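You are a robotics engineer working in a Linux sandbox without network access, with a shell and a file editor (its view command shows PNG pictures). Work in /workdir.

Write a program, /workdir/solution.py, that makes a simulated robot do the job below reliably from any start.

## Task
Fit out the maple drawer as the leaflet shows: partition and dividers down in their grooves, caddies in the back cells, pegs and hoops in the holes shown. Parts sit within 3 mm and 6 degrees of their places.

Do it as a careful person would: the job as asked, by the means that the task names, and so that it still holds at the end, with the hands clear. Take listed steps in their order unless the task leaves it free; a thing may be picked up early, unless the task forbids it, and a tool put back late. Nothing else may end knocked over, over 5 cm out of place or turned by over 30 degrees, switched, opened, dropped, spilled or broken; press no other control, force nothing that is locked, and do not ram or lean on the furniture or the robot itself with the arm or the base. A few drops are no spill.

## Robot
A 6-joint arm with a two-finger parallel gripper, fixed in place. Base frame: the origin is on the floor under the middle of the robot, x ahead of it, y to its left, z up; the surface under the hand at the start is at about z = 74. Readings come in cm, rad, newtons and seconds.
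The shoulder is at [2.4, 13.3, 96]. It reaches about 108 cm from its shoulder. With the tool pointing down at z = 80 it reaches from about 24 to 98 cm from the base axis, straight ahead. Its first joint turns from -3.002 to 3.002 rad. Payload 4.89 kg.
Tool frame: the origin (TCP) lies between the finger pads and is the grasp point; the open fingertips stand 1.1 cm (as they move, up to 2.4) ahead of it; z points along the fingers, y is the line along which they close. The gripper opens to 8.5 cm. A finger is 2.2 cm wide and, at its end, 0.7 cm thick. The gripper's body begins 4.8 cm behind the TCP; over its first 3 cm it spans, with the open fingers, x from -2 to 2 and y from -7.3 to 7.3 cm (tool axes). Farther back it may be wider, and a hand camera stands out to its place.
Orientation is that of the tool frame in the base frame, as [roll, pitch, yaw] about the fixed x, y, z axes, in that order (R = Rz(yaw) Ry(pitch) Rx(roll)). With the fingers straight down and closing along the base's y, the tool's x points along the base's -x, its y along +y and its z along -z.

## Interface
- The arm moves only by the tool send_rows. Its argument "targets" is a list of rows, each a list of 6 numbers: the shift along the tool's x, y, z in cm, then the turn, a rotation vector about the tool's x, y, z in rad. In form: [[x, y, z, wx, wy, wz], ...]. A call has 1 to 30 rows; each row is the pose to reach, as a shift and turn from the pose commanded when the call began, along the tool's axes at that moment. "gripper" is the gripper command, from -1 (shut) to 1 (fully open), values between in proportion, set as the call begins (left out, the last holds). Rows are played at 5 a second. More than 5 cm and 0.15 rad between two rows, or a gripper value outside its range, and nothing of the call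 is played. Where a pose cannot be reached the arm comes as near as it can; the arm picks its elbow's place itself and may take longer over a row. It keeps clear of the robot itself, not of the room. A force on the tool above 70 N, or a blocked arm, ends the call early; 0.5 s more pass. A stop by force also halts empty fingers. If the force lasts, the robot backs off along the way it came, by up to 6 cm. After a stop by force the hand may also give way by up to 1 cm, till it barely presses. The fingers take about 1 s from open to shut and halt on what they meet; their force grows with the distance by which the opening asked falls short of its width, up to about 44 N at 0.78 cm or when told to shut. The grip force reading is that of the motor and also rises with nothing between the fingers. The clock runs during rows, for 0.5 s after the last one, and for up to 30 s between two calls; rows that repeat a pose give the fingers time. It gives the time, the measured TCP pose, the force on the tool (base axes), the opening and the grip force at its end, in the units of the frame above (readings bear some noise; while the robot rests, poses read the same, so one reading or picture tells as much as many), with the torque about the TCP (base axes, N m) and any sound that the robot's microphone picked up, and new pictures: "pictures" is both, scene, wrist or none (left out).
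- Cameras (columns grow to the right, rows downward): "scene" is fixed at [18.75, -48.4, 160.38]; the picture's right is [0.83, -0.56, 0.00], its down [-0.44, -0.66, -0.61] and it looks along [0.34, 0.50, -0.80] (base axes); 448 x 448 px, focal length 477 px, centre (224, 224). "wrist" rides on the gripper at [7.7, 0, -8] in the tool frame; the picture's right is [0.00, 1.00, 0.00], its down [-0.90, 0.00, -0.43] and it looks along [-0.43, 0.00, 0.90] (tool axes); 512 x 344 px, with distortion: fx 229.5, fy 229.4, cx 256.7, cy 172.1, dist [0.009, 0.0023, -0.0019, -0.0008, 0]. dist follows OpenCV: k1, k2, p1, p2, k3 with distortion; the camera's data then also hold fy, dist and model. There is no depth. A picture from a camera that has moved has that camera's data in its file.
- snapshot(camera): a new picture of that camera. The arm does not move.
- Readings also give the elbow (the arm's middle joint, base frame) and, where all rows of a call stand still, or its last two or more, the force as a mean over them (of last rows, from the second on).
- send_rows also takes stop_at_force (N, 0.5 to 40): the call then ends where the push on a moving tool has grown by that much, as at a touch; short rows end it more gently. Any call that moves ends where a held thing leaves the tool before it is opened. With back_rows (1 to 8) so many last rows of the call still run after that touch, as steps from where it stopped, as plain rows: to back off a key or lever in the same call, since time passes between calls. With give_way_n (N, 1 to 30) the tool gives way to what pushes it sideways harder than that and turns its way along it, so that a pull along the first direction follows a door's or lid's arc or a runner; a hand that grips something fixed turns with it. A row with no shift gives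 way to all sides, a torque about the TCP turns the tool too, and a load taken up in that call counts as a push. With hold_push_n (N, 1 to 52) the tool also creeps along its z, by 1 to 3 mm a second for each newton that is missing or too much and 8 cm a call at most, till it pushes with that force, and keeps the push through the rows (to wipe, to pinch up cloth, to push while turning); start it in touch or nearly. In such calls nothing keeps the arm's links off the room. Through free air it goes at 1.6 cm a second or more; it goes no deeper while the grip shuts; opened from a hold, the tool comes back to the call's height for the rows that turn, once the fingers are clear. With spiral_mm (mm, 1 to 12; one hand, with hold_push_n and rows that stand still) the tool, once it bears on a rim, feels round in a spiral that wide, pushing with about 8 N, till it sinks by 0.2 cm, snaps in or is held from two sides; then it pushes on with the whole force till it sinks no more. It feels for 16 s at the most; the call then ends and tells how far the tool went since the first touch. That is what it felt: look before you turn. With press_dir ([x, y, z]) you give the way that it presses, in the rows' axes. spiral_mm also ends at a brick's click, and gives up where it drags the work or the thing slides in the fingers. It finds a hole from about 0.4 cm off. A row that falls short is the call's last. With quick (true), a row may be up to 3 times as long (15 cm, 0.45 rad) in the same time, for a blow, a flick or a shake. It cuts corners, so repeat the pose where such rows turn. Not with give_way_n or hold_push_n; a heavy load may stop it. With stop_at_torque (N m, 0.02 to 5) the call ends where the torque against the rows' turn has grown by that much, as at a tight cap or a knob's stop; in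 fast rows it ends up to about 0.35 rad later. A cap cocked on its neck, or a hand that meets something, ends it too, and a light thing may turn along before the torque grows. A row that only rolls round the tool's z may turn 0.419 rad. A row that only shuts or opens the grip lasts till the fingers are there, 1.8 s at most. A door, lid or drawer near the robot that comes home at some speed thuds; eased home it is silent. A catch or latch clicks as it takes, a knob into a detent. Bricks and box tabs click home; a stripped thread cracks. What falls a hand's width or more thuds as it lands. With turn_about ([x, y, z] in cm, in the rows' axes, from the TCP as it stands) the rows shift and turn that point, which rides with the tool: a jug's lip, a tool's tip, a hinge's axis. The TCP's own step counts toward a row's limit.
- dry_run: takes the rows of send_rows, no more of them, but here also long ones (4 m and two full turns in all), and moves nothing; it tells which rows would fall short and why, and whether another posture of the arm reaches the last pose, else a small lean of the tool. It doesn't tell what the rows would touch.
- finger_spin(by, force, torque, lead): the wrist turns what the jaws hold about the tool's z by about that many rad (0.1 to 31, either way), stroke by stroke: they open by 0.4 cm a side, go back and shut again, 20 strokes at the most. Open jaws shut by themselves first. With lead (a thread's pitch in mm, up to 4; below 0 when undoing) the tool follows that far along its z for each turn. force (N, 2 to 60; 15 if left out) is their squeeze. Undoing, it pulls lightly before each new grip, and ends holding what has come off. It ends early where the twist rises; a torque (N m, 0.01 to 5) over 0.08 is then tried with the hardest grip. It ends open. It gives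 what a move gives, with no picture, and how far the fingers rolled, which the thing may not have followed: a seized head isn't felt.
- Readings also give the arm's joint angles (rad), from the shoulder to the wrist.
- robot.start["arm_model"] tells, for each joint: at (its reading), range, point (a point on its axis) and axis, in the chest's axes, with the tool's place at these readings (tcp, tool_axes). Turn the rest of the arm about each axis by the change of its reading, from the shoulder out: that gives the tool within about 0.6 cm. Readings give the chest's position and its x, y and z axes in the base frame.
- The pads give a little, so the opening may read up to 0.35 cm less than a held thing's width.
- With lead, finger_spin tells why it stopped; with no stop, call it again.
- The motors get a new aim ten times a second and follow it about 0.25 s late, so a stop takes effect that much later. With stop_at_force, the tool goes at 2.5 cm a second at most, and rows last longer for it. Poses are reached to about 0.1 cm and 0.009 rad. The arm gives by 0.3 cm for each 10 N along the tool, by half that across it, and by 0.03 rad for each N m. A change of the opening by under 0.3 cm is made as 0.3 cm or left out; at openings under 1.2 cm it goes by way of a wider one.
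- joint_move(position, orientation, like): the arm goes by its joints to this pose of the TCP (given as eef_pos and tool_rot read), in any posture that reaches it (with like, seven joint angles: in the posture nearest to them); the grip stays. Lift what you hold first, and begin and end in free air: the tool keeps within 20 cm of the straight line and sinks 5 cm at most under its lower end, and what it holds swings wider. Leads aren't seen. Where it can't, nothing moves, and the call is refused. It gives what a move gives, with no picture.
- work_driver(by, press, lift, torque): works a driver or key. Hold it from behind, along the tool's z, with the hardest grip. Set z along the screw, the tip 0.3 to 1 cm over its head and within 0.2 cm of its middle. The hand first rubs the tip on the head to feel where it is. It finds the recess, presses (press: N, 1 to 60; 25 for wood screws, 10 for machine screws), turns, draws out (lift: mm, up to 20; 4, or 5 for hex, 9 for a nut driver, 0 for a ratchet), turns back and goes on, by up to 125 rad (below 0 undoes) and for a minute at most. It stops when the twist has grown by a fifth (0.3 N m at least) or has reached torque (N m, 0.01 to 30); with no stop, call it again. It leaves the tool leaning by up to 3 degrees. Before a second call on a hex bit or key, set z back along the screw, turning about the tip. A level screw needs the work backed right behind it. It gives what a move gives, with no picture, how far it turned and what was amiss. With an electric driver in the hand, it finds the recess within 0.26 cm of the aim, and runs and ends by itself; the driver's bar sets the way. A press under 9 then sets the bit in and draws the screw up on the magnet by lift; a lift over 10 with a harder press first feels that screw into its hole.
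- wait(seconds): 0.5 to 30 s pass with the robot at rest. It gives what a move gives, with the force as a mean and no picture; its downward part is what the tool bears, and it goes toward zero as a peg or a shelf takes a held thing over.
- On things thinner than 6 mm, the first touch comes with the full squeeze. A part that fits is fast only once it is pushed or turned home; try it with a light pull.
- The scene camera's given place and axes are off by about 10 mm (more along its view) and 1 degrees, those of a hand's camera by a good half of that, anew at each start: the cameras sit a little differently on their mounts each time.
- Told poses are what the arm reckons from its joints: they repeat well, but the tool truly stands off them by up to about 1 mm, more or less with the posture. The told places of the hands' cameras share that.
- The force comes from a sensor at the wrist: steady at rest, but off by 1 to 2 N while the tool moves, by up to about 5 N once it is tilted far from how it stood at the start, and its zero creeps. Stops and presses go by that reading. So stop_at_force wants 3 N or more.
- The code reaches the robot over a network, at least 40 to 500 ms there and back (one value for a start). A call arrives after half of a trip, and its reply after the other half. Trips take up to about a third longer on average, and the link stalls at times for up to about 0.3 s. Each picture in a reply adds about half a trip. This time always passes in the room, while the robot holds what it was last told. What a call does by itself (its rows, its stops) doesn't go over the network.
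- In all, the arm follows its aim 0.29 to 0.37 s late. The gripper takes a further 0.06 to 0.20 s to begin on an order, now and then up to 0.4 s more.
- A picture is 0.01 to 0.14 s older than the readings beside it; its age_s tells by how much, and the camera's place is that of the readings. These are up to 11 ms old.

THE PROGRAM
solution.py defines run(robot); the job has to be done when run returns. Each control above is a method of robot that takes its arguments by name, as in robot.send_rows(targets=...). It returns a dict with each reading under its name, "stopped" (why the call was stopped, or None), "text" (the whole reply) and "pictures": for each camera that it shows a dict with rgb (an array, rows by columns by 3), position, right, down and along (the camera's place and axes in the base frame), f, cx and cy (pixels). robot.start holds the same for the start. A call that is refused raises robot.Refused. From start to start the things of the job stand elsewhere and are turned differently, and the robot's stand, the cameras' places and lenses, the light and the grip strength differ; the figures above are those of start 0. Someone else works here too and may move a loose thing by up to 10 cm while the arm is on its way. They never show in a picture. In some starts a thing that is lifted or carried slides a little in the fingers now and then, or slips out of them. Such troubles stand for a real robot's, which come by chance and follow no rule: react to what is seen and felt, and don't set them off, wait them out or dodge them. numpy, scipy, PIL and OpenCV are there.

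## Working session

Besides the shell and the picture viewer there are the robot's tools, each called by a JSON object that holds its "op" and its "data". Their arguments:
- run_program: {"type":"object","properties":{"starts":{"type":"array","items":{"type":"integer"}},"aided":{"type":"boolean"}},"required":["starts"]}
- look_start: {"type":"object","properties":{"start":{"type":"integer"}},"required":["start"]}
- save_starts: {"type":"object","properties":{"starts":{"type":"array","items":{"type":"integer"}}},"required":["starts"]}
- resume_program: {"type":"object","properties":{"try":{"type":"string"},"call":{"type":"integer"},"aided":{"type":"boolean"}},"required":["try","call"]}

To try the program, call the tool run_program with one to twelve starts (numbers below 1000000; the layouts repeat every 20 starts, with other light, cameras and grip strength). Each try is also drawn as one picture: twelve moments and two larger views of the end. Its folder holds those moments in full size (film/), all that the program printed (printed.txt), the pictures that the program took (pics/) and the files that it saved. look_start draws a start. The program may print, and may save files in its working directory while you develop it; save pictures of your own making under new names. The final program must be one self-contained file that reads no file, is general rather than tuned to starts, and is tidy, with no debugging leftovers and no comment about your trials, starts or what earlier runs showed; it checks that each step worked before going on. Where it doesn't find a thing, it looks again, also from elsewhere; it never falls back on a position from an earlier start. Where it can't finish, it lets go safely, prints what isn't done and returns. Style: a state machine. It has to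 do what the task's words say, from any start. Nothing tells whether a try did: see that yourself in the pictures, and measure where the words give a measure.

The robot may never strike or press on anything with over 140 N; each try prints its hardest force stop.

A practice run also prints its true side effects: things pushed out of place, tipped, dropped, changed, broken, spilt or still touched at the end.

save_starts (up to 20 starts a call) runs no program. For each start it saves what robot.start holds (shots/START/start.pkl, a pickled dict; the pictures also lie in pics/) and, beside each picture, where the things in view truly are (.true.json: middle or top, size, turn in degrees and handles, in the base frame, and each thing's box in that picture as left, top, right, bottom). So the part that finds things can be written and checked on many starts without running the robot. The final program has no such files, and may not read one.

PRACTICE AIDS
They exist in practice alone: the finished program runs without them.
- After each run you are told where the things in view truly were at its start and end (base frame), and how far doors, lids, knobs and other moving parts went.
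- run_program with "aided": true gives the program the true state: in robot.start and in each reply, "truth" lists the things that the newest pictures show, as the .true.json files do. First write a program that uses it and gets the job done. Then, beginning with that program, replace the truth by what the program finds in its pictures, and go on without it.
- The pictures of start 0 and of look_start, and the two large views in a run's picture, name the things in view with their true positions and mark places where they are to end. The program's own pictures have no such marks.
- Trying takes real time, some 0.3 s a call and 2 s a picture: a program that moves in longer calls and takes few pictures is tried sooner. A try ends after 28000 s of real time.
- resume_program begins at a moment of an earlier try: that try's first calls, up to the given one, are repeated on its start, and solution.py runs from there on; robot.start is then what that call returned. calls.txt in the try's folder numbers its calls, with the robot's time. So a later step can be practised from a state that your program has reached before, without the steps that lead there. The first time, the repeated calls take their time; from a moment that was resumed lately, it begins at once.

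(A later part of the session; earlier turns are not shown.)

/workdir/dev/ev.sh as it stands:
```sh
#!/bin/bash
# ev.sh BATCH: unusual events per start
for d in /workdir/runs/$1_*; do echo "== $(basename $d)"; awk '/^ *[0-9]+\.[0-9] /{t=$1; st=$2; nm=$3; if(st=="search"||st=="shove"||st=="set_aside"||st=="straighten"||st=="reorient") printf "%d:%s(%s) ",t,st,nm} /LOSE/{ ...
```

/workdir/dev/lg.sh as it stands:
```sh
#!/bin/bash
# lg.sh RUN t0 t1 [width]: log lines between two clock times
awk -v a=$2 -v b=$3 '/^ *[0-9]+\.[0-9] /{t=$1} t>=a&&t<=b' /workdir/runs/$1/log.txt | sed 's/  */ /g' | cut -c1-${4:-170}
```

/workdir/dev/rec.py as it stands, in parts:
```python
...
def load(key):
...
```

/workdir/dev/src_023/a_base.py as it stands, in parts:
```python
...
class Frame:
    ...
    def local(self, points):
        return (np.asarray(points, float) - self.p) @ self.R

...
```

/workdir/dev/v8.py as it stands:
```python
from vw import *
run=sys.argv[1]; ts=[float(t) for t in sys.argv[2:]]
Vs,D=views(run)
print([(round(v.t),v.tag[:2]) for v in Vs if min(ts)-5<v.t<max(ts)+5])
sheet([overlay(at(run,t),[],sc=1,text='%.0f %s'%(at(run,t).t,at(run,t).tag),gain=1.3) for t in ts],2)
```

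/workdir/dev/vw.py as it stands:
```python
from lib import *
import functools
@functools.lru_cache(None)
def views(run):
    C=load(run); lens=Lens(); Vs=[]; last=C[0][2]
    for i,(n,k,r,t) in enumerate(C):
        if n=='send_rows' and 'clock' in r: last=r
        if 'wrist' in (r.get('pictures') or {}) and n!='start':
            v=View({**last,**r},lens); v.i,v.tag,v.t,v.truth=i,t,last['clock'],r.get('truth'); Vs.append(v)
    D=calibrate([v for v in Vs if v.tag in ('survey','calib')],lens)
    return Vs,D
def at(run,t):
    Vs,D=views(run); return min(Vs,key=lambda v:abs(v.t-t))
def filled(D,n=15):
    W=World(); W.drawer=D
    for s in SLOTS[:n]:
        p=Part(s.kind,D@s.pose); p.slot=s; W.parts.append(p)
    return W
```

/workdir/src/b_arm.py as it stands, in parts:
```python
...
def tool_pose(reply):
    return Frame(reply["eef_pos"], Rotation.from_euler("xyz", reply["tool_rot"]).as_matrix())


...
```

{"op": "run_program", "data": {"starts": [170,171,172,173,174,175]}}

```text
start 170: the program ran to its end; ended at 655 s after 257 calls; force stops 0; side effects: none; picture: runs/024_start170/film.png
truly, at the start (base frame, cm): maple drawer box middle [56.6, 10.0, 78.3], turned -90.0 degrees; grooved partition middle [57.5, 36.1, 77.8], turned 0.0 degrees; long divider middle [57.5, 40.3, 77.6], turned 0.0 degrees; cross divider middle [57.5, 48.7, 77.6], turned 0.0 degrees; long divider middle [57.5, 44.5, 77.6], turned 0.0 degrees; cross divider middle [57.5, 52.9, 77.6], turned 0.0 degrees; plate peg middle [47.3, -41.3, 77.7], turned -63.0 degrees; plate peg middle [78.5, -1.1, 77.7], turned -114.0 degrees; plate peg middle [80.4, -26.9, 77.7], turned -55.0 degrees; plate peg middle [78.8, -10.2, 77.7], turned 153.0 degrees; lid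 hoop middle [61.0, -24.0, 79.1], turned -90.0 degrees; lid hoop middle [66.0, -24.0, 79.1], turned -90.0 degrees; lid hoop middle [71.0, -24.0, 79.1], turned -90.0 degrees; lift-out caddy middle [45.2, -16.5, 77.7], turned -90.0 degrees; lift-out caddy middle [42.9, -26.6, 77.7], turned -105.0 degrees; lift-out caddy middle [60.1, -43.9, 77.7], turned -65.0 degrees
truly, at the end (base frame, cm): maple drawer box middle [56.6, 10.0, 78.3], turned -90.0 degrees; grooved partition middle [58.5, 9.6, 78.2], turned 0.0 degrees; long divider middle [58.5, 16.5, 78.0], turned 0.0 degrees; cross divider middle [54.1, 19.7, 78.0], turned -90.0 degrees; long divider middle [58.5, 22.9, 78.0], turned 0.0 degrees; cross divider middle [62.9, 19.7, 78.0], turned -90.0 degrees; plate peg middle [47.3, -41.3, 77.7], turned -63.0 degrees; plate peg middle [78.5, -1.1, 77.7], turned -114.0 degrees; plate peg middle [80.4, -26.9, 77.7], turned -55.0 degrees; plate peg middle [78.8, -10.2, 77.7], turned 153.0 degrees; lid hoop middle [61.0, -24.0, 79.1], turned -90.0 degrees; lid hoop middle [66.0, -24.0, 79.1], turned -90.0 degrees; lid hoop middle [71.0, -24.0, 79.1], turned -90.0 degrees; lift-out caddy middle [45.2, -16.5, 77.7], turned -90.0 degrees; lift-out caddy middle [42.9, -26.6, 77.7], turned -105.0 degrees; lift-out caddy middle [60.1, -43.9, 77.7], turned -65.0 degrees
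All parts sit in their places.

start 171: the program ran to its end; ended at 666 s after 295 calls; force stops 1, the hardest at 70 N; side effects: none; picture: runs/024_start171/film.png
truly, at the start (base frame, cm): maple drawer box middle [60.8, 4.7, 78.3], turned -90.0 degrees; grooved partition middle [62.5, 31.1, 77.8], turned 0.0 degrees; long divider middle [62.5, 35.3, 77.6], turned 0.0 degrees; cross divider middle [62.5, 43.7, 77.6], turned 0.0 degrees; long divider middle [62.5, 39.5, 77.6], turned 0.0 degrees; cross divider middle [62.5, 47.9, 77.6], turned 0.0 degrees; plate peg middle [53.3, -48.0, 77.7], turned -179.0 degrees; plate peg middle [91.6, -27.1, 77.7], turned 52.0 degrees; plate peg middle [56.4, -43.4, 77.7], turned 103.0 degrees; plate peg middle [70.8, -44.3, 77.7], turned 106.0 degrees; lid hoop middle [66.0, -29.0, 79.1], turned -90.0 degrees; lid hoop middle [71.0, -29.0, 79.1], turned -90.0 degrees; lid hoop middle [76.0, -29.0, 79.1], turned -90.0 degrees; lift-out caddy middle [49.9, -22.1, 77.7], turned -81.0 degrees; lift-out caddy middle [48.0, -30.5, 77.7], turned 75.0 degrees; lift-out caddy middle [45.8, -40.2, 77.7], turned 147.0 degrees
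truly, at the end (base frame, cm): maple drawer box middle [60.8, 4.7, 78.3], turned -90.0 degrees; grooved partition middle [62.8, 4.2, 78.2], turned 0.0 degrees; long divider middle [62.9, 17.5, 78.0], turned 0.0 degrees; cross divider middle [58.4, 14.2, 78.0], turned -90.0 degrees; long divider middle [62.8, 11.1, 78.0], turned 0.0 degrees; cross divider middle [67.2, 14.2, 78.0], turned -90.0 degrees; plate peg middle [53.3, -48.0, 77.7], turned -179.0 degrees; plate peg middle [91.6, -27.1, 77.7], turned 52.0 degrees; plate peg middle [56.4, -43.4, 77.7], turned 103.0 degrees; plate peg middle [70.8, -44.3, 77.7], turned 106.0 degrees; lid hoop middle [66.0, -29.0, 79.1], turned -90.0 degrees; lid hoop middle [71.0, -29.0, 79.1], turned -90.0 degrees; lid hoop middle [76.0, -29.0, 79.1], turned -90.0 degrees; lift-out caddy middle [49.9, -22.1, 77.7], turned -81.0 degrees; lift-out caddy middle [48.0, -30.5, 77.7], turned 75.0 degrees; lift-out caddy middle [45.8, -40.2, 77.7], turned 147.0 degrees
All parts sit in their places.

start 172: the program ran to its end; ended at 896 s after 353 calls; force stops 0; side effects: none; picture: runs/024_start172/film.png
truly, at the start (base frame, cm): maple drawer box middle [59.6, 20.7, 78.3], turned -89.0 degrees; grooved partition middle [62.5, 46.1, 77.8], turned 0.0 degrees; long divider middle [62.5, 50.3, 77.6], turned 0.0 degrees; cross divider middle [62.5, 58.7, 77.6], turned 0.0 degrees; long divider middle [62.5, 54.5, 77.6], turned 0.0 degrees; cross divider middle [62.5, 62.9, 77.6], turned 0.0 degrees; plate peg middle [44.8, -5.5, 77.7], turned 86.0 degrees; plate peg middle [84.5, -14.2, 77.7], turned 34.0 degrees; plate peg middle [56.0, -16.0, 77.7], turned -169.0 degrees; plate peg middle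 [63.0, -28.7, 77.7], turned 20.0 degrees; lid hoop middle [66.0, -14.0, 79.1], turned -90.0 degrees; lid hoop middle [71.0, -14.0, 79.1], turned -90.0 degrees; lid hoop middle [76.0, -14.0, 79.1], turned -90.0 degrees; lift-out caddy middle [52.4, -7.4, 77.7], turned -86.0 degrees; lift-out caddy middle [47.2, -21.9, 77.7], turned 101.0 degrees; lift-out caddy middle [54.8, -33.4, 77.7], turned -149.0 degrees
truly, at the end (base frame, cm): maple drawer box middle [59.6, 20.6, 78.3], turned -89.0 degrees; grooved partition middle [61.8, 42.2, 77.0], turned 0.0 degrees; long divider middle [61.4, 27.0, 78.0], turned -179.0 degrees; cross divider middle [56.9, 30.1, 78.0], turned 91.0 degrees; long divider middle [61.2, 33.4, 78.0], turned 1.0 degrees; cross divider middle [65.7, 30.4, 78.0], turned 91.0 degrees; plate peg middle [44.8, -5.5, 77.7], turned 86.0 degrees; plate peg middle [84.5, -14.2, 77.7], turned 34.0 degrees; plate peg middle [56.0, -16.0, 77.7], turned -169.0 degrees; plate peg middle [63.0, -28.7, 77.7], turned 20.0 degrees; lid hoop middle [66.0, -14.0, 79.1], turned -90.0 degrees; lid hoop middle [71.0, -14.0, 79.1], turned -90.0 degrees; lid hoop middle [76.0, -14.0, 79.1], turned -90.0 degrees; lift-out caddy middle [52.4, -7.4, 77.7], turned -86.0 degrees; lift-out caddy middle [47.2, -21.9, 77.7], turned 101.0 degrees; lift-out caddy middle [54.8, -33.4, 77.7], turned -149.0 degrees
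Stopped: could not push the partition clear. Not in place: 1 x partition, 2 x long divider, 2 x cross divider
skipped 0
All parts sit in their places.

start 173: the program ran to its end; ended at 644 s after 282 calls; force stops 0; side effects: none; picture: runs/024_start173/film.png
truly, at the start (base frame, cm): maple drawer box middle [64.7, 10.1, 78.3], turned -92.0 degrees; grooved partition middle [67.5, 36.1, 77.8], turned 0.0 degrees; long divider middle [67.5, 40.3, 77.6], turned 0.0 degrees; cross divider middle [67.5, 48.7, 77.6], turned 0.0 degrees; long divider middle [67.5, 44.5, 77.6], turned 0.0 degrees; cross divider middle [67.5, 52.9, 77.6], turned 0.0 degrees; plate peg middle [52.4, -34.0, 77.7], turned 161.0 degrees; plate peg middle [57.3, -33.9, 77.7], turned 57.0 degrees; plate peg middle [52.1, -38.8, 77.7], turned 133.0 degrees; plate peg middle [61.4, -43.1, 77.7], turned 38.0 degrees; lid hoop middle [71.0, -24.0, 79.1], turned -90.0 degrees; lid hoop middle [76.0, -24.0, 79.1], turned -90.0 degrees; lid hoop middle [81.0, -24.0, 79.1], turned -90.0 degrees; lift-out caddy middle [55.0, -17.5, 77.7], turned -95.0 degrees; lift-out caddy middle [55.2, -24.8, 77.7], turned -90.0 degrees; lift-out caddy middle [86.8, -38.2, 77.7], turned 138.0 degrees
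truly, at the end (base frame, cm): maple drawer box middle [64.7, 10.1, 78.3], turned -92.0 degrees; grooved partition middle [66.6, 9.6, 78.2], turned -2.0 degrees; long divider middle [67.1, 22.8, 78.0], turned -2.0 degrees; cross divider middle [71.4, 19.4, 78.0], turned 88.0 degrees; long divider middle [66.9, 16.4, 78.0], turned -2.0 degrees; cross divider middle [62.7, 19.8, 78.0], turned -92.0 degrees; plate peg middle [52.4, -34.0, 77.7], turned 161.0 degrees; plate peg middle [57.3, -33.9, 77.7], turned 57.0 degrees; plate peg middle [52.1, -38.8, 77.7], turned 133.0 degrees; plate peg middle [61.4, -43.1, 77.7], turned 38.0 degrees; lid hoop middle [71.0, -24.0, 79.1], turned -90.0 degrees; lid hoop middle [76.0, -24.0, 79.1], turned -90.0 degrees; lid hoop middle [81.0, -24.0, 79.1], turned -90.0 degrees; lift-out caddy middle [55.0, -17.5, 77.7], turned -95.0 degrees; lift-out caddy middle [55.2, -24.8, 77.7], turned -90.0 degrees; lift-out caddy middle [86.8, -38.2, 77.7], turned 138.0 degrees
All parts sit in their places.

start 174: the program ran to its end; ended at 1557 s after 848 calls; force stops 0; side effects: dr long0 on the floor; picture: runs/024_start174/film.png
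truly, at the start (base frame, cm): maple drawer box middle [61.5, 14.7, 78.3], turned -87.0 degrees; grooved partition middle [67.5, 41.1, 77.8], turned 0.0 degrees; long divider middle [67.5, 45.3, 77.6], turned 0.0 degrees; cross divider middle [67.5, 53.7, 77.6], turned 0.0 degrees; long divider middle [67.5, 49.5, 77.6], turned 0.0 degrees; cross divider middle [67.5, 57.9, 77.6], turned 0.0 degrees; plate peg middle [49.8, -20.5, 77.7], turned -124.0 degrees; plate peg middle [57.6, -19.7, 77.7], turned 123.0 degrees; plate peg middle [58.8, -15.3, 77.7], turned 83.0 degrees; plate peg middle [54.8, -14.9, 77.7], turned -41.0 degrees; lid hoop middle [71.0, -19.0, 79.1], turned -90.0 degrees; lid hoop middle [76.0, -19.0, 79.1], turned -90.0 degrees; lid hoop middle [81.0, -19.0, 79.1], turned -90.0 degrees; lift-out caddy middle [53.5, -40.0, 77.7], turned -151.0 degrees; lift-out caddy middle [64.2, -36.2, 77.7], turned 33.0 degrees; lift-out caddy middle [53.3, -27.8, 77.7], turned 0.0 degrees
truly, at the end (base frame, cm): maple drawer box middle [61.4, 14.7, 78.3], turned -87.0 degrees; grooved partition middle [63.2, 14.3, 78.2], turned 3.0 degrees; cross divider middle [67.2, 24.5, 78.0], turned -88.0 degrees; long divider middle [63.0, 21.2, 78.0], turned 3.0 degrees; cross divider middle [51.3, 62.7, 83.8], turned 135.0 degrees; plate peg middle [49.8, -20.5, 77.7], turned -124.0 degrees; plate peg middle [57.6, -19.7, 77.7], turned 123.0 degrees; plate peg middle [58.8, -15.3, 77.7], turned 83.0 degrees; plate peg middle [54.8, -14.9, 77.7], turned -41.0 degrees; lid hoop middle [71.0, -19.0, 79.1], turned -90.0 degrees; lid hoop middle [76.0, -19.0, 79.1], turned -90.0 degrees; lid hoop middle [81.0, -19.0, 79.1], turned -90.0 degrees; lift-out caddy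 middle [53.5, -40.0, 77.7], turned -151.0 degrees; lift-out caddy middle [64.2, -36.2, 77.7], turned 33.0 degrees; lift-out caddy middle [53.3, -27.8, 77.7], turned 0.0 degrees; leaflet middle [100.0, 17.5, 87.3], turned -89.0 degrees
Stopped: could not find a long divider that can be taken. Not in place: 1 x long divider, 2 x cross divider
skipped 2
Stopped: could not carry the cross divider. Not in place: 1 x cross divider
skipped 4
All parts sit in their places.

start 175: the program ran to its end; ended at 703 s after 259 calls; force stops 0; side effects: none; picture: runs/024_start175/film.png
truly, at the start (base frame, cm): maple drawer box middle [61.0, 20.1, 78.3], turned -86.0 degrees; grooved partition middle [62.5, 46.1, 77.8], turned 0.0 degrees; long divider middle [62.5, 50.3, 77.6], turned 0.0 degrees; cross divider middle [62.5, 58.7, 77.6], turned 0.0 degrees; long divider middle [62.5, 54.5, 77.6], turned 0.0 degrees; cross divider middle [62.5, 62.9, 77.6], turned 0.0 degrees; plate peg middle [49.4, -28.4, 77.7], turned 84.0 degrees; plate peg middle [82.0, -5.7, 77.7], turned -4.0 degrees; plate peg middle [56.8, -13.4, 77.7], turned 123.0 degrees; plate peg middle [66.7, -27.5, 75.0], turned 151.0 degrees; lid hoop middle [66.0, -14.0, 79.1], turned -90.0 degrees; lid hoop middle [71.0, -14.0, 79.1], turned -90.0 degrees; lid hoop middle [76.0, -14.0, 79.1], turned -90.0 degrees; lift-out caddy middle [89.9, -6.4, 77.7], turned 15.0 degrees; lift-out caddy middle [46.3, -14.4, 77.7], turned -90.0 degrees; lift-out caddy middle [68.0, -33.2, 77.7], turned -53.0 degrees
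truly, at the end (base frame, cm): maple drawer box middle [61.0, 20.0, 78.3], turned -86.0 degrees; grooved partition middle [62.9, 19.7, 78.2], turned 4.0 degrees; long divider middle [62.4, 26.6, 78.0], turned 4.0 degrees; cross divider middle [66.6, 30.1, 78.0], turned -86.0 degrees; long divider middle [62.0, 33.0, 78.0], turned 4.0 degrees; cross divider middle [57.8, 29.5, 78.0], turned -86.0 degrees; plate peg middle [49.4, -28.4, 77.7], turned 84.0 degrees; plate peg middle [82.0, -5.7, 77.7], turned -4.0 degrees; plate peg middle [56.8, -13.4, 77.7], turned 123.0 degrees; plate peg middle [66.7, -27.5, 75.0], turned 151.0 degrees; lid hoop middle [66.0, -14.0, 79.1], turned -90.0 degrees; lid hoop middle [71.0, -14.0, 79.1], turned -90.0 degrees; lid hoop middle [76.0, -14.0, 79.1], turned -90.0 degrees; lift-out caddy middle [89.9, -6.4, 77.7], turned 15.0 degrees; lift-out caddy middle [46.3, -14.4, 77.7], turned -90.0 degrees; lift-out caddy middle [68.0, -33.2, 77.7], turned -53.0 degrees
All parts sit in their places.
```

```bash
cd /workdir; dev/ev.sh 024; grep -H "shoved\|DROPPED\|GIVE" runs/024*/log.txt | sed 's/  */ /g; s/runs.024_start//; s/.log.txt//' | cut -c1-170
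```

```text
== 024_start170
DROP [LOSE in carry] 109:search(partition) 131:shove(partition) [LOSE in shove] 164:search(partition) 209:set_aside(partition) DROP [LOSE in carry] 374:search(cross) 437:shove(cross) [LOSE in shove] 462:search(cross) DROP [LOSE in carry] 519:search(cross) 538:shove(cross) [LOSE in shove] 571:search(cross) 
== 024_start171
DROP [LOSE in carry] 177:search(long) 197:search(long) 293:set_aside(long) DROP [LOSE in carry] 384:search(cross) 436:shove(cross) [LOSE in shove] 459:search(cross) DROP [LOSE in carry] 512:search(cross) 530:shove(cross) [LOSE in shove] 560:search(cross) 618:straighten(cross) 
== 024_start172
DROP [LOSE in carry] 98:search(partition) 118:shove(partition) [LOSE in shove] 153:search(partition) 173:shove(partition) [LOSE in shove] 198:search(partition) 218:shove(partition) [LOSE in shove] 254:search(partition) 273:shove(partition) [LOSE in shove] 299:search(partition) 319:shove(partition) [LOSE in shove] 347:search(partition) 367:shove(partition) [LOSE in shove] 393:search(partition) 412:shove(partition) GIVEUP DROP [LOSE in carry] 512:search(cross) [LOSE in carry slip] 552:search(cross) 613:shove(cross) [LOSE in shove] 642:search(cross) 695:set_aside(cross) [LOSE in set_aside] 725:search(cross) 780:set_aside(cross) 
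== 024_start173
DROP [LOSE in carry] 139:search(long) 197:shove(long) [LOSE in shove] 217:search(long) 257:set_aside(long) DROP [LOSE in carry] 311:search(long) 329:shove(long) [LOSE in shove] 350:search(long) 394:set_aside(long) DROP [LOSE in carry] 519:search(cross) 539:shove(cross) [LOSE in shove] 565:search(cross) 
== 024_start174
DROP [LOSE in carry] 98:search(partition) 117:shove(partition) [LOSE in shove] 138:search(partition) [LOSE in insert slip] 227:search(long) 277:set_aside(long) 296:set_aside(long) 317:set_aside(long) 336:set_aside(long) 358:set_aside(long) 383:set_aside(long) [LOSE in set_aside] 416:search(long) 493:search(long) 519:search(long) 539:search(long) 580:search(long) 616:search(long) 639:search(long) 664:search(long) 705:search(long) 741:shove(long) [LOSE in shove] 769:search(long) GIVEUP DROP [LOSE in carry] 794:search(cross) 813:shove(cross) [LOSE in shove] 839:search(cross) 897:straighten(cross) DROP [LOSE in carry] 950:search(cross) 1009:set_aside(cross) 1062:set_aside(cross) 1083:set_aside(cross) 1104:set_aside(cross) 1124:set_aside(cross) 1143:set_aside(cross) 1162:set_aside(cross) 1183:set_aside(cross) 1202:set_aside(cross) 1222:set_aside(cross) 1241:set_aside(cross) 1264:set_aside(cross) 1283:set_aside(cross) 1307:set_aside(cross) 1330:set_aside(cross) 1351:set_aside(cross) 1377:set_aside(cross) 1399:set_aside(cross) 1420:set_aside(cross) 1441:set_aside(cross) 1463:set_aside(cross) 1487:set_aside(cross) 1510:set_aside(cross) GIVEUP 
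== 024_start175
DROP [LOSE in carry] 114:search(partition) 136:shove(partition) [LOSE in shove] 162:search(partition) 208:set_aside(partition) DROP [LOSE in carry] 394:search(cross) 416:shove(cross) [LOSE in shove] 456:search(cross) DROP [LOSE in carry] 561:search(cross) 584:shove(cross) [LOSE in shove] 612:search(cross) 
170: DROPPED partition -0.4374681229827949 1.521357789244687
170: shoved False [ 7.18 0.05 -0.02] [7.2 0.01 0. ] [-0.8 -0.5 -0.6] 
170: DROPPED cross divider -0.9982422831027902 1.6468388109073677
170: shoved False [10.7 -0.2 -0.02] [10.7 -0.15 0. ] [-0.1 -0.6 0. ] 
170: DROPPED cross divider -0.4428485604608173 1.5991245084908963
170: shoved False [10.72 -0.1 0.02] [10.7 -0.09 0. ] [-0.4 -0.2 0.2] 
171: DROPPED long divider -0.2872811502257469 1.2238341694567851
171: DROPPED cross divider -0.43415534063160305 1.599002700882461
171: shoved False [10.73 -0.13 -0.09] [10.7 -0.09 0. ] [-0.8 -0.7 -0.3] 
171: DROPPED cross divider -0.2537682182528252 1.0338356288410346
171: shoved False [10.7 -0.11 0.02] [10.7 -0.11 0. ] [-1. -0.9 -1.1] 
172: DROPPED partition 1.4198948876100659 1.224635952386711
172: shoved True [ 6. 0.08 -0.37] [ 6. 0.05 -1.2 ] [-4. -0.3 4.9] 
172: shoved True [ 5.99 0.07 -0.35] [ 6. 0.05 -1.2 ] [-2.3 -0.1 2.9] 
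172: shoved True [ 6.02 0.02 -0.33] [ 6. 0.05 -1.2 ] [-2.4 -0.3 2.9] 
172: shoved True [ 5.93 0.1 -0.33] [ 6. 0.05 -1.2 ] [-4.4 -0.6 5. ] 
172: shoved True [ 6.02 0.01 -0.31] [ 6. 0.05 -1.2 ] [-2. -0.1 2.4] 
172: shoved True [ 5.95 0.1 -0.34] [ 6. 0.05 -1.2 ] [-2.2 0.1 2.7] 
172:GIVE UP could not push the partition clear
172: DROPPED cross divider 0.5767124026063594 1.5661331383916002
172: shoved False [-10.68 0.55 0.03] [-10.69 0.52 0. ] [-0.1 0. 0. ] 
173: DROPPED long divider -0.2512176992453613 1.0956703909908252
173: shoved False [ 7.18 -0.34 0. ] [ 7.19 -0.37 0. ] [-0.2 0. -0.2] 
173: DROPPED long divider -0.4881301760552223 1.5742794470913735
173: shoved False [-7.21 0.31 -0.02] [-7.19 0.27 0. ] [1. 0.3 0.5] 
173: DROPPED cross divider -0.36889261523795597 1.1958517093211074
173: shoved False [10.74 -0.37 -0.03] [10.69 -0.41 0. ] [-0.1 0.1 -0.6] 
174: DROPPED partition 4.034845362946601 1.400166751590732
174: shoved False [ 7.18 0.3 -0.02] [7.19 0.33 0. ] [ 0. -0.1 -0.6] 
174: shoved True [ 0.03 -0. -2.52] [ 6. 0.21 -1.2 ] [-0.5 -0.4 0.4] 
174:GIVE UP could not find a long divider that can be taken
174: DROPPED cross divider 2.068448966900312 1.0302727561152865
174: shoved False [7.24 0.33 0.06] [7.19 0.32 0. ] [-0.8 -1. 0. ] 
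174: DROPPED cross divider 5.025449461856604 0.9895957690502643
174:GIVE UP could not carry the cross divider
175: DROPPED partition 1.425560194527062 1.4086178554880227
175: shoved True [ 5.93 0.3 -1.27] [ 5.99 0.32 -1.2 ] [-2.1 0.2 3.1] 
175: DROPPED cross divider 0.6083700091128365 0.7204045061109579
175: shoved False [10.71 0.65 -0.01] [10.68 0.7 0. ] [-1.4 0.6 0.2] 
175: DROPPED cross divider 1.3100601240144853 0.762679085216535
175: shoved False [10.63 0.8 0.04] [10.68 0.73 0. ] [-2.4 1.7 0.3] 
```

```bash
cd /workdir; dev/lg.sh 024_start172 98 420 150 | grep "True\|shoved" | head -20; dev/lg.sh 024_start175 114 215 150 | grep "True\|shoved"; echo; dev/lg.sh 024_start174 195 416 190 | grep -v "drawer edges\|track board\|track leaflet\| or sup\|track caddy"
```

```text
 find partition True 0.69,0.61/0.0* 0.69,0.61/0.0* 0.53,0.54/0.0* 0.46,0.57/0.0*
 chose 3 [61.82 42.13 76.83] [-0. -0.01 1. ] True
 shoved True [ 6. 0.08 -0.37] [ 6. 0.05 -1.2 ] [-4. -0.3 4.9] 
 chose 3 [61.82 42.14 76.82] [-0. -0. 1.] True
 shoved True [ 5.99 0.07 -0.35] [ 6. 0.05 -1.2 ] [-2.3 -0.1 2.9] 
 find partition True 0.80,0.66/0.0* 0.78,0.69/0.0* 0.69,0.65/0.0* 0.61,0.63/0.0*
 chose 3 [61.8 42.14 76.81] [ 0. -0. 1.] True
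 shoved True [ 6.02 0.02 -0.33] [ 6. 0.05 -1.2 ] [-2.4 -0.3 2.9] 
 chose 3 [61.83 42.14 76.8 ] [-0. -0.01 1. ] True
 shoved True [ 5.93 0.1 -0.33] [ 6. 0.05 -1.2 ] [-4.4 -0.6 5. ] 
 chose 3 [61.82 42.14 76.8 ] [ 0. -0.01 1. ] True
 shoved True [ 6.02 0.01 -0.31] [ 6. 0.05 -1.2 ] [-2. -0.1 2.4] 
 chose 3 [61.81 42.14 76.81] [-0. -0.01 1. ] True
 shoved True [ 5.95 0.1 -0.34] [ 6. 0.05 -1.2 ] [-2.2 0.1 2.7] 
 find partition True 0.79,0.63/0.0* 0.67,0.43/0.0* 0.64,0.27/0.0* 0.58,0.33/0.0*
 chose 3 [61.81 42.12 76.81] [-0. -0. 1.] True
 chose 3 [62.85 41.64 76.87] [-0.01 -0.01 1. ] True
 shoved True [ 5.93 0.3 -1.27] [ 5.99 0.32 -1.2 ] [-2.1 0.2 3.1] 
 chose 2 [68.7 41.97 76.87] [-0. -0.01 1. ] True

 201.6 release partition [69.95 14.62 81.15] w 1.19
 sits partition sup 0.77 col 0.73 [-0.19 -0. -0.02]
 206.0 choose partition [69.69 14.63 88.53] w 2.11
 chose 0
 chose 1 [67.6 45.27 77.54] [ 0. -0. 1.] True [67.6 49.46 77.54] [0. 0. 1.] True
 206.0 approach long divider [69.69 14.63 88.53] w 2.11
 plan cost 0.25 grip [ 0. 0. -0.01] lean 0.00 open 2.8 roll 0.46
 track long sup 0.94 col 0.93 n 142 step [-0.05 0.02 0.01] 0.000 err [0. 0. 0.]
 209.8 grasp long divider [67.46 45.25 86.76] w 2.71
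 at pick [-0.1 0.03 -0.02 2.45 1.82 0.77] 
 track long sup 0.84 col 0.86 n 114 step [-0.02 -0.01 0. ] 0.001 err [0. 0. 0.]
 closed 0.79 step [-0.07 0.02 -0.02 0. 0. 0. ]
 215.6 carry long divider [67.45 45.25 80.32] w 0.79
 220.0 align long divider [62.93 21.16 90.56] w 0.79
 held long 0.25 [-0. 0. 0. -0.04] 0.37 [-0.33 -0. -0. -0.01] *0.85 [-0.01 0.03 2.01 -0.16] err [0. 0. 0.]
 off [ 0.03 -0. -0.46] [-0.21 -4.84 -0.04]
 held long 0.76 [-0. -0.01 0. 0.16] 0.85 [ 0.03 -0.01 -0. 0.17] *0.84 [-0. -0.01 0.09 0.03] err [0. 0. 0.]
 off [0.03 0.01 0.04] [-0.22 -4.87 -0.19]
 221.7 insert long divider [62.94 21.19 90.15] w 0.79
 down 3.62 [-0.03 0.02] [ 0.5 -1. 0.2] [0.14, 0.06, 0.0] stopped in row 5: the held thing left the tool; th
 LOSE [62.98 21.22 86.51] stopped in row 5: the held thing left the tool; the commanded pose is now the measured one None
 227.2 search long divider [62.98 21.22 86.51] w 0.0
 sits partition sup 0.78 col 0.73 [-0.16 -0. -0.14]
 find long False 0.68,0.87/0.0*
 247.5 choose long divider [67.57 23.56 98.96] w 0.0
 chose 0
 chose 1 [60.58 21.03 77.92] [ 0. 0.02 -1. ] False
 chose 2 [60.58 21.03 77.92] [ 0. 0.02 -1. ] True
 247.5 approach long divider [67.57 23.56 98.96] w 0.0
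 plan cost 8.12 grip [-2.85 0. -6.38] lean 0.35 open 2.8 roll 0.11
 track long sup 0.83 col 0.66 n 116 step [-0.18 -0.02 0. ] 0.003 err [0. 0. 0.]
 259.1 approach long divider [55.44 21.05 87.62] w 2.81
 plan cost 7.89 grip [-2.84 0. -5.36] lean 0.70 open 2.8 roll 0.10
 track long sup 0.90 col 0.63 n 91 step [-0.13 -0.02 0.01] 0.004 err [0. 0. 0.]
 262.0 grasp long divider [53.42 20.88 85.41] w 2.81
 at pick [ 0.01 -0.01 -0.02 4.54 1.09 1.3 ] 
 track long sup 0.00 col -0.24 n 4 step [-0.13 -0.01 -0. ] 0.001 err [0. 0. 0.]
 closed 0.79 step [ 0.01 -0.01 -0.02 0. 0. 0. ]
 268.3 carry long divider [57.46 20.99 80.48] w 0.79
 277.8 set_aside long divider [58.62 45.28 99.14] w 0.79
 held long 0.12 [ 0. 0.04 0. -0.26] 0.50 [ 0.3 -0.06 0.01 0.38] *0.48 [-0.29 -0.03 0.43 -0.47] err [0. 0. 0.]
 held long 0.26 [ 0. 0.01 0. -0.23] *0.52 [0.61 0.02 0.01 0.49] 0.51 [-1.74 0. 1.53 -0.22] err [0. 0. 0.]
 aside 2.96 [-1. -0. 0.] [0.6 0. 0.6] stopped in row 2: the force on the tool changed by
 aside 2.98 [-1. -0. 0.02] [0.3 0.7 1.6] stopped in row 2: the force on the tool changed by
 aside 2.98 [-1. 0. 0.] [1.3 1.4 2.5] stopped in row 2: the force on the tool changed by
 aside 2.97 [-1. 0.01 -0.01] [0.3 0.7 1.3] stopped in row 2: the force on the tool changed by
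 aside 2.95 [-1. -0.01 -0. ] [0.2 1.9 1.8] stopped in row 2: the force on the tool changed by
 293.6 carry long divider [57.96 44.83 93.6 ] w 0.79
 296.8 set_aside long divider [58.22 45.23 99.22] w 0.79
 held long 0.24 [-0. 0.01 -0. 0.48] 0.53 [ 0.28 0.05 -0.02 -0.45] *0.50 [-0.16 0.03 0.27 0.35] err [0. 0. 0.]
 held long 0.14 [-0. -0.02 -0. 0.08] *0.45 [ 0.6 -0.02 -0. 0.08] 0.30 [-1.71 -0. 1.45 0.53] err [0. 0. 0.]
 aside 3.08 [-1. -0. -0.] [ 0.6 -0.1 0.9] stopped in row 2: the force on the tool changed by
 aside 3.08 [-1. -0. 0.01] [ 0.5 -0.3 2.7] stopped in row 2: the force on the tool changed by
 aside 3.10 [-1. -0.01 0. ] [1.6 0.9 2.4] stopped in row 2: the force on the tool changed by
 aside 3.11 [-1. 0.01 -0.01] [ 0.4 -0.1 1. ] stopped in row 2: the force on the tool changed by
 aside 3.06 [-1. -0.01 -0.01] [0.7 2. 2.1] stopped in row 2: the force on the tool changed by
 314.1 carry long divider [57.49 44.99 93.55] w 0.79
 317.2 set_aside long divider [57.66 45.24 99.08] w 0.79
 held long *0.50 [-0. 0.01 0. 0.45] 0.49 [0.61 0.04 0.01 0.31] 0.50 [-0.35 0. 0.36 0.11] err [0. 0. 0.]
 held long 0.14 [-0. -0. -0. 0.21] *0.27 [-0.6 -0.01 -0. 0.23] 0.23 [-1.77 -0.08 1.46 0.24] err [0. 0. 0.]
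 aside 3.00 [-1. -0. -0.] [0.7 0.4 1.7] stopped in row 2: the force on the tool changed by
 aside 3.01 [-1. -0. 0.01] [0.3 0.5 0.8] stopped in row 2: the force on the tool changed by
 aside 2.95 [-1. -0.01 -0. ] [1.3 0.9 2.2] stopped in row 2: the force on the tool changed by
 aside 2.97 [-1. 0.01 0. ] [0.7 0.1 0.3] stopped in row 2: the force on the tool changed by
 aside 2.95 [-1. -0.01 -0. ] [0.1 1.2 1.7] stopped in row 2: the force on the tool changed by
 333.1 carry long divider [57.57 44.98 93.45] w 0.79
 336.2 set_aside long divider [57.68 45.18 99.02] w 0.79
 held long 0.12 [-0. 0.01 -0. 0.18] *0.31 [-0.29 0.04 0.01 -0.13] 0.35 [-0.87 -0.03 0.68 0.09] err [0. 0. 0.]
 held long 0.13 [-0. 0.01 -0. 0.02] *0.47 [0.6 0. 0.01 0.23] 0.37 [-1.81 -0.07 1.43 -0.08] err [0. 0. 0.]
 aside 3.31 [-1. -0.01 0. ] [1. 0.6 1.9] stopped in row 2: the force on the tool changed by
 aside 3.33 [-1. 0. 0.02] [1.5 0.4 2. ] stopped in row 2: the force on the tool changed by
 aside 3.28 [-1. -0.01 -0. ] [ 0.4 -0.3 1.2] stopped in row 2: the force on the tool changed by
 aside 3.28 [-1. 0.01 -0. ] [1.6 0.5 1.8] stopped in row 2: the force on the tool changed by
 aside 3.23 [-1. -0.01 -0. ] [1.3 0.7 1.8] stopped in row 2: the force on the tool changed by
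 355.2 carry long divider [57.13 45.01 93.26] w 0.79
 358.4 set_aside long divider [57.26 45.19 98.61] w 0.79
 held long 0.12 [-0. -0.03 0. 0.11] 0.46 [ 0.28 0.01 -0.02 -0.46] *0.48 [-0.16 -0. 0.27 0.28] err [0. 0. 0.]
 held long 0.21 [-0. 0.09 -0. 0. ] *0.48 [0.3 0.11 0.01 0.3 ] 0.23 [-0.55 0.08 0.43 -0.12] err [0. 0. 0.]
 aside 2.35 [-1. -0. 0.01] [ 0.5 0. -1.5] stopped in row 3: the force on the tool changed by
 aside 2.07 [-1. -0.01 -0.01] [1. 0.1 1.6] stopped in row 3: the force on the tool changed by
 aside 2.02 [-1. 0. -0.01] [0.1 0.9 1.2] stopped in row 3: the force on the tool changed by
 aside 2.03 [-1. -0. 0.01] [1.2 0.2 1. ] stopped in row 3: the force on the tool changed by
 aside 2.02 [-1. -0. 0.01] [0. 0.7 1.1] stopped in row 3: the force on the tool changed by
 380.1 carry long divider [56.71 44.87 92.08] w 0.79
 383.4 set_aside long divider [56.9 45.37 98.7 ] w 0.79
 held long 0.13 [-0. 0. 0. 0.02] *0.52 [ 0.3 0.12 0. -0.48] 0.41 [-1.32 -0.01 1.07 -0.27] err [0. 0. 0.]
 held long *0.52 [ 0. -0. -0. -0.31] 0.50 [-0.61 0.03 -0.01 0.03] 0.53 [-1.28 -0.01 1.12 -0.08] err [0. 0. 0.]
 aside 2.21 [-1. -0. 0.] [-0.3 0.8 1.5] stopped in row 3: the force on the tool changed by
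 aside 2.23 [-1. -0. 0.] [ 0.3 -0.2 1.3] stopped in row 3: the force on the tool changed by
 aside 0.63 [-1. 0. -0.] [0.9 1. 1.4] stopped in row 6: the force on the tool changed by
 track long sup 0.09 col 0.27 n 743 step [0.02 0.06 0.19] 0.085 err [0. 0. 0.]
 LOSE [ 62.2 49.32 110.34] None None
```

```bash
cd /workdir; dev/lg.sh 024_start174 945 1105 190 | grep -v "drawer edges\|track board\|track leaflet\| or sup\|track caddy"; cd dev; export OMP_NUM_THREADS=1 OPENBLAS_NUM_THREADS=1; python v8.py 024_start174 960 1000 1009 1030 1062 1066
```

```text
 950.0 search cross divider [66.05 36.4 89.01] w 0.0
 sits long sup 0.89 col 0.85 [-0.01 -0.09 -0.07]
 sits cross sup 0.76 col 0.66 [-0.18 0.08 -0.07]
 find cross False
 find cross True 0.70,0.95/0.0* 0.70,0.95/0.0* 0.70,0.95/0.0* 0.57,0.95/0.0*
 969.1 choose cross divider [71.45 39.65 98.98] w 0.0
 chose 0
 chose 1 [67.47 58.95 76.68] [-0.01 1. 0.01] False
 chose 2 [67.47 58.95 76.68] [-0.01 1. 0.01] True
 969.1 approach cross divider [71.45 39.65 98.98] w 0.0
 plan cost 6.02 grip [ 0.78 1.43 -2.8 ] lean 0.51 open 7.6 roll 0.64
 track cross sup 0.87 col 0.83 n 182 step [ 0.03 -0.01 0.04] 0.005 err [0. 0. 0.]
 994.2 grasp cross divider [63.52 58.87 83.78] w 7.59
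 at pick [ 0.02 -0. -0.01 8.43 2.65 3.08] 
 track cross sup 0.91 col 0.87 n 137 step [-0.02 -0. 0.03] 0.002 err [0. 0. 0.]
 closed 5.61 step [ 0.01 -0. -0.05 0.01 0. 0. ]
1001.0 carry cross divider [66.74 58.92 78.14] w 5.61
1009.5 set_aside cross divider [73.98 43.85 93.98] w 5.61
 held cross *0.86 [-0.15 0. 0.02 -1.25] 0.85 [-0.16 0. 0.03 -1. ] 0.84 [-0.18 0. 0.05 -0.44] 0.85 [-0.16 0. 0.03 -1.04] err [0. 0. 0.]
 held cross *0.84 [-0.03 -0.02 -0.02 0.2 ] 0.66 [-0.19 -0.02 0.06 0.36] 0.67 [-0.14 -0.02 0.05 1.4 ] 0.84 [-0.03 -0.02 -0.03 0.22] err [0. 0. 0.]
 aside -0.17 [1. 0. 0.] [-1. 0.8 1.9] stopped in row 8: the force on the tool changed by
 track cross sup 0.76 col 0.91 n 568 step [0.06 0.07 0.04] 0.014 err [0. 0. 0.]
1038.7 choose cross divider [ 76.59 42.94 106.06] w 6.6
 chose 0
 chose 1 [73.95 45.29 84.48] [ 1. -0. 0.] False
 chose 2 [73.95 45.29 84.48] [ 1. -0. 0.] True
1038.7 approach cross divider [ 76.59 42.94 106.06] w 6.6
 plan cost 1.61 grip [ 9.79 0. -1.6 ] lean 0.00 open 2.8 roll 0.40
 track cross sup 0.78 col 0.85 n 67 step [ 0. -0. 0.] 0.001 err [0. 0. 0.]
1047.7 grasp cross divider [ 75.11 45.23 100.74] w 2.81
 at pick [-0. -0.01 0.07 -0.86 -0.82 1.27] 
 track cross sup 0.85 col 0.88 n 86 step [ 0. -0. 0.] 0.001 err [0. 0. 0.]
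 closed 0.79 step [-0.01 -0.02 0.07 -0. -0. 0. ]
1053.9 carry cross divider [75.17 45.3 94.28] w 0.79
1062.7 set_aside cross divider [ 60.02 45.24 103.09] w 0.79
 held cross 0.28 [ 0. -0.06 0. -0.18] *0.44 [ 0.71 -0.09 0. -0.36] 0.30 [-0.01 -0.05 2.29 0.05] err [0. 0. 0.]
 held cross *0.46 [ 0. 0.01 0. -0.11] 0.35 [ 0.11 0.02 -0.01 1.04] 0.45 [-0.01 0.02 0.15 0.76] err [0. 0. 0.]
 aside 1.73 [ 1. 0. -0.] [-0.9 0. 1.5] stopped in row 4: the force on the tool changed by
 aside 1.73 [ 1. 0. -0.] [-0.2 0.4 1.2] stopped in row 4: the force on the tool changed by
 aside 1.71 [ 1. -0. 0.] [-0.3 0.1 0.5] stopped in row 4: the force on the tool changed by
 aside 1.71 [ 1. 0. -0.] [-1.2 0.8 1.1] stopped in row 4: the force on the tool changed by
 aside 1.73 [ 1. -0. 0.] [ 0. 0.5 -0.1] stopped in row 4: the force on the tool changed by
1080.2 carry cross divider [59.29 44.65 96.18] w 0.79
1083.5 set_aside cross divider [ 59.14 45.06 103.07] w 0.79
 held cross *0.17 [-0. -0.1 0. -0.01] 0.28 [-0.26 -0.1 0. 0.14] 0.24 [-0. 0.04 2.09 0.1 ] err [0. 0. 0.]
 held cross *0.24 [ 0.01 0.04 0. -0.33] 0.26 [-0.24 0.04 0. 0.08] 0.21 [-0. 0.08 1.15 -0.35] err [0. 0. 0.]
 aside 3.19 [ 1. 0. -0.01] [-0.3 -0.5 1.1] stopped in row 2: the force on the tool changed by
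 aside 3.18 [ 1. 0. -0.01] [-0.8 0.4 1.7] stopped in row 2: the force on the tool changed by
 aside 3.17 [ 1. 0. -0.] [-0.2 0.3 1.4] stopped in row 2: the force on the tool changed by
 aside 3.16 [ 1. -0. -0.] [-0.1 -0.4 1. ] stopped in row 2: the force on the tool changed by
 aside 3.12 [ 1. -0. -0.] [ 0. -0.2 1.6] stopped in row 2: the force on the tool changed by
1100.8 carry cross divider [59.18 44.82 97.57] w 0.79
1104.0 set_aside cross divider [ 59.18 45.02 102.96] w 0.79
 held cross 0.19 [-0. -0.1 -0. 0.01] *0.31 [-0.32 -0.09 -0. 0.11] 0.20 [ 0.01 0.08 1.16 -0.37] err [0. 0. 0.]
 held cross 0.11 [-0. 0.03 -0. 0.08] *0.23 [ 0.3 0.03 -0. 0.16] 0.33 [-0. 0.06 1.68 0.05] err [0. 0. 0.]
 aside 3.12 [1. 0. 0.] [-0.1 -0.5 1.1] stopped in row 2: the force on the tool changed by
 aside 3.13 [ 1. 0.01 -0. ] [0. 0.7 1.6] stopped in row 2: the force on the tool changed by
 aside 3.11 [ 1. -0.01 0. ] [-0.4 -0.1 1.2] stopped in row 2: the force on the tool changed by
 aside 3.13 [ 1. 0. -0.] [-0.8 0.3 1.3] stopped in row 2: the force on the tool changed by
 aside 3.10 [ 1. -0. 0.] [-0.4 0.6 1.2] stopped in row 2: the force on the tool changed by
[(960, 'se'), (964, 'se'), (969, 'se'), (994, 'ap'), (999, 'gr'), (1010, 'se'), (1013, 'se'), (1021, 'se'), (1026, 'se'), (1032, 'se'), (1039, 'se'), (1048, 'ap'), (1052, 'gr'), (1063, 'se'), (1066, 'se')]
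```

View /workdir/dev/t.png

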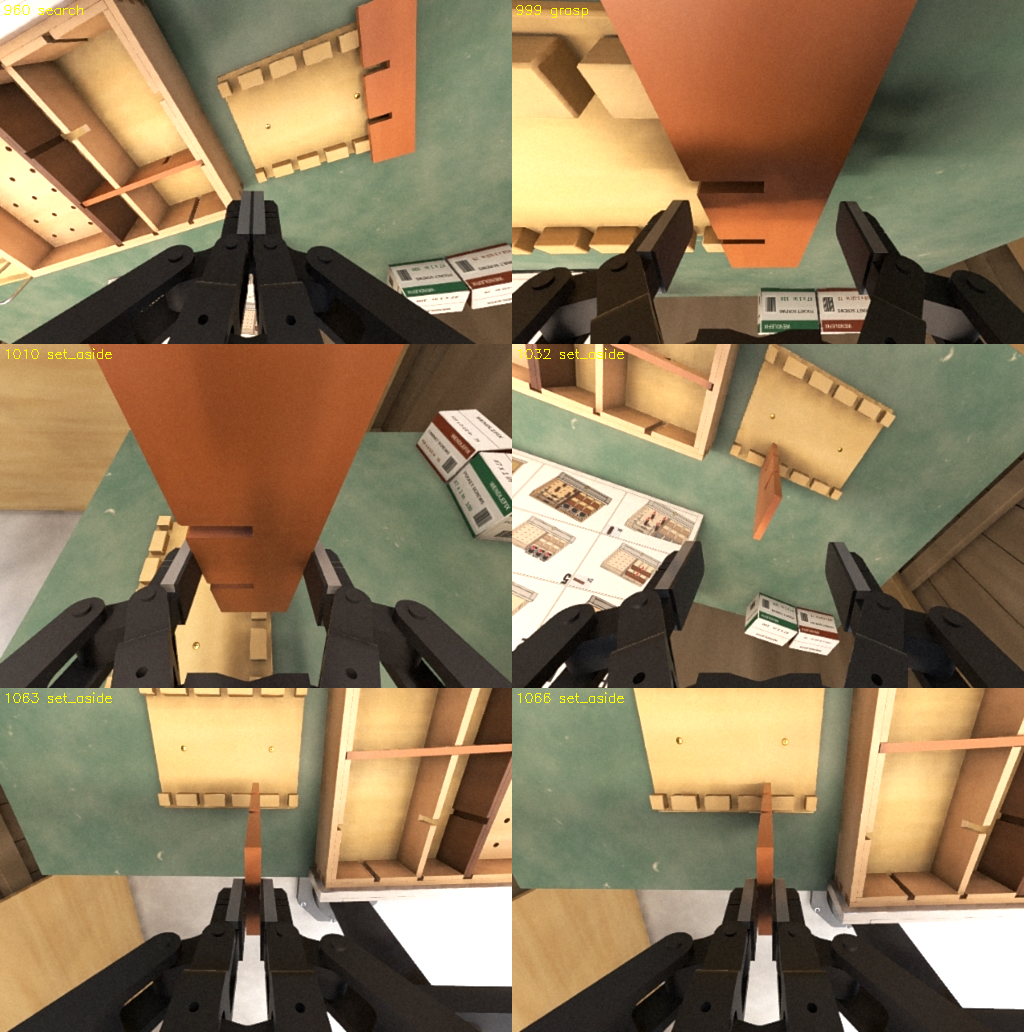

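```bash
cd /workdir/dev; export OMP_NUM_THREADS=1 OPENBLAS_NUM_THREADS=1; python - <<'EOF'
from vw import *
for run,t0,t1 in (('024_start172',118,150),('024_start175',136,162)):
    C=load(run); Vs,D=views(run)
    for n,k,r,t in C:
        if n=='send_rows' and t=='shove' and t0<r.get('clock',0)<t1:
            p=tool_pose(r); print(run[-3:],round(r['clock'],1),D.local(p.p),(D.R.T@p.R)[:,1],r['width'],r['wrist_force'],r['wrist_torque'],len(k['targets']),{a:b for a,b in k.items() if a!='targets'},(r['stopped'] or '')[:30])
    print(D.p)
EOF
```

```text
172 135.7 [ 2.19 32.27 16.55] [-0.74  0.67  0.03] 0.0 [0.1, 0.2, 0.2] [-0.03, 0.01, 0.02] 18 {'gripper': -1.0} 
172 138.5 [ 0.65 31.54 13.82] [0.01 1.   0.  ] 0.0 [0.1, 0.1, -0.1] [-0.01, 0.02, 0.01] 10 {'gripper': -1.0} 
172 142.4 [ 0.68 31.54  7.3 ] [0.01 1.   0.  ] 0.0 [-0.2, -0.3, 0.1] [0.04, -0.02, 0.02] 15 {'stop_at_force': 5.0} 
172 143.7 [ 0.66 31.54  6.94] [ 0.01  1.   -0.  ] 0.0 [0.4, 0.0, 0.4] [0.01, 0.03, 0.01] 6 {'stop_at_force': 4} stopped in row 3: the force on
[61.8  10.62 76.22]
175 145.3 [ 1.52 31.93 13.86] [-1.    0.01 -0.  ] 0.0 [0.4, -0.2, -0.1] [0.03, 0.05, 0.02] 15 {'gripper': -1.0} 
175 149.5 [ 1.52 31.93  7.38] [-1.    0.01 -0.  ] 0.0 [0.4, -0.1, -0.2] [0.01, 0.03, 0.02] 15 {'stop_at_force': 5.0} 
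175 151.5 [ 1.56 31.84  6.08] [-1.    0.01 -0.  ] 0.0 [0.3, 0.1, 0.6] [0.0, 0.06, 0.01] 7 {'stop_at_force': 4} stopped in row 5: the force on
175 158.4 [ 7.44 31.8   6.08] [-1.    0.01  0.  ] 0.0 [-2.1, 0.2, 3.1] [-0.07, 0.04, 0.0] 29 {'hold_push_n': 4} 
175 160.0 [ 7.49 31.78  6.87] [-1.    0.01 -0.  ] 0.0 [0.2, 0.2, -0.8] [-0.03, 0.03, -0.01] 2 {} 
[63.47 10.21 76.22]
```

```bash
cd /workdir; ls runs/024_start172/film; grep -n "shove" runs/024_start172/log.txt | head -8; sed -n 1,200p runs/024_start172/calls.txt | awk '$0~/14[0-9]\.|13[5-9]\./' | cut -c1-160 | head
```

```text
00_0s.png
01_27s.png
02_87s.png
03_136s.png
04_173s.png
05_237s.png
06_298s.png
07_376s.png
08_476s.png
09_585s.png
10_737s.png
11_896s.png
46: 118.1 shove partition [66.64 44.6  98.95] w 0.0
47:   shoved True [ 6.    0.08 -0.37] [ 6.    0.05 -1.2 ] [-4.  -0.3  4.9] 
61: 173.2 shove partition [71.82 40.38 98.89] w 0.0
62:   shoved True [ 5.99  0.07 -0.35] [ 6.    0.05 -1.2 ] [-2.3 -0.1  2.9] 
77: 218.8 shove partition [71.84 40.41 98.86] w 0.0
78:   shoved True [ 6.02  0.02 -0.33] [ 6.    0.05 -1.2 ] [-2.4 -0.3  2.9] 
92: 273.8 shove partition [71.79 40.37 98.89] w 0.0
93:   shoved True [ 5.93  0.1  -0.33] [ 6.    0.05 -1.2 ] [-4.4 -0.6  5. ] 
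43 135.7 s send_rows
44 138.5 s send_rows
45 142.4 s send_rows
46 143.7 s send_rows
```

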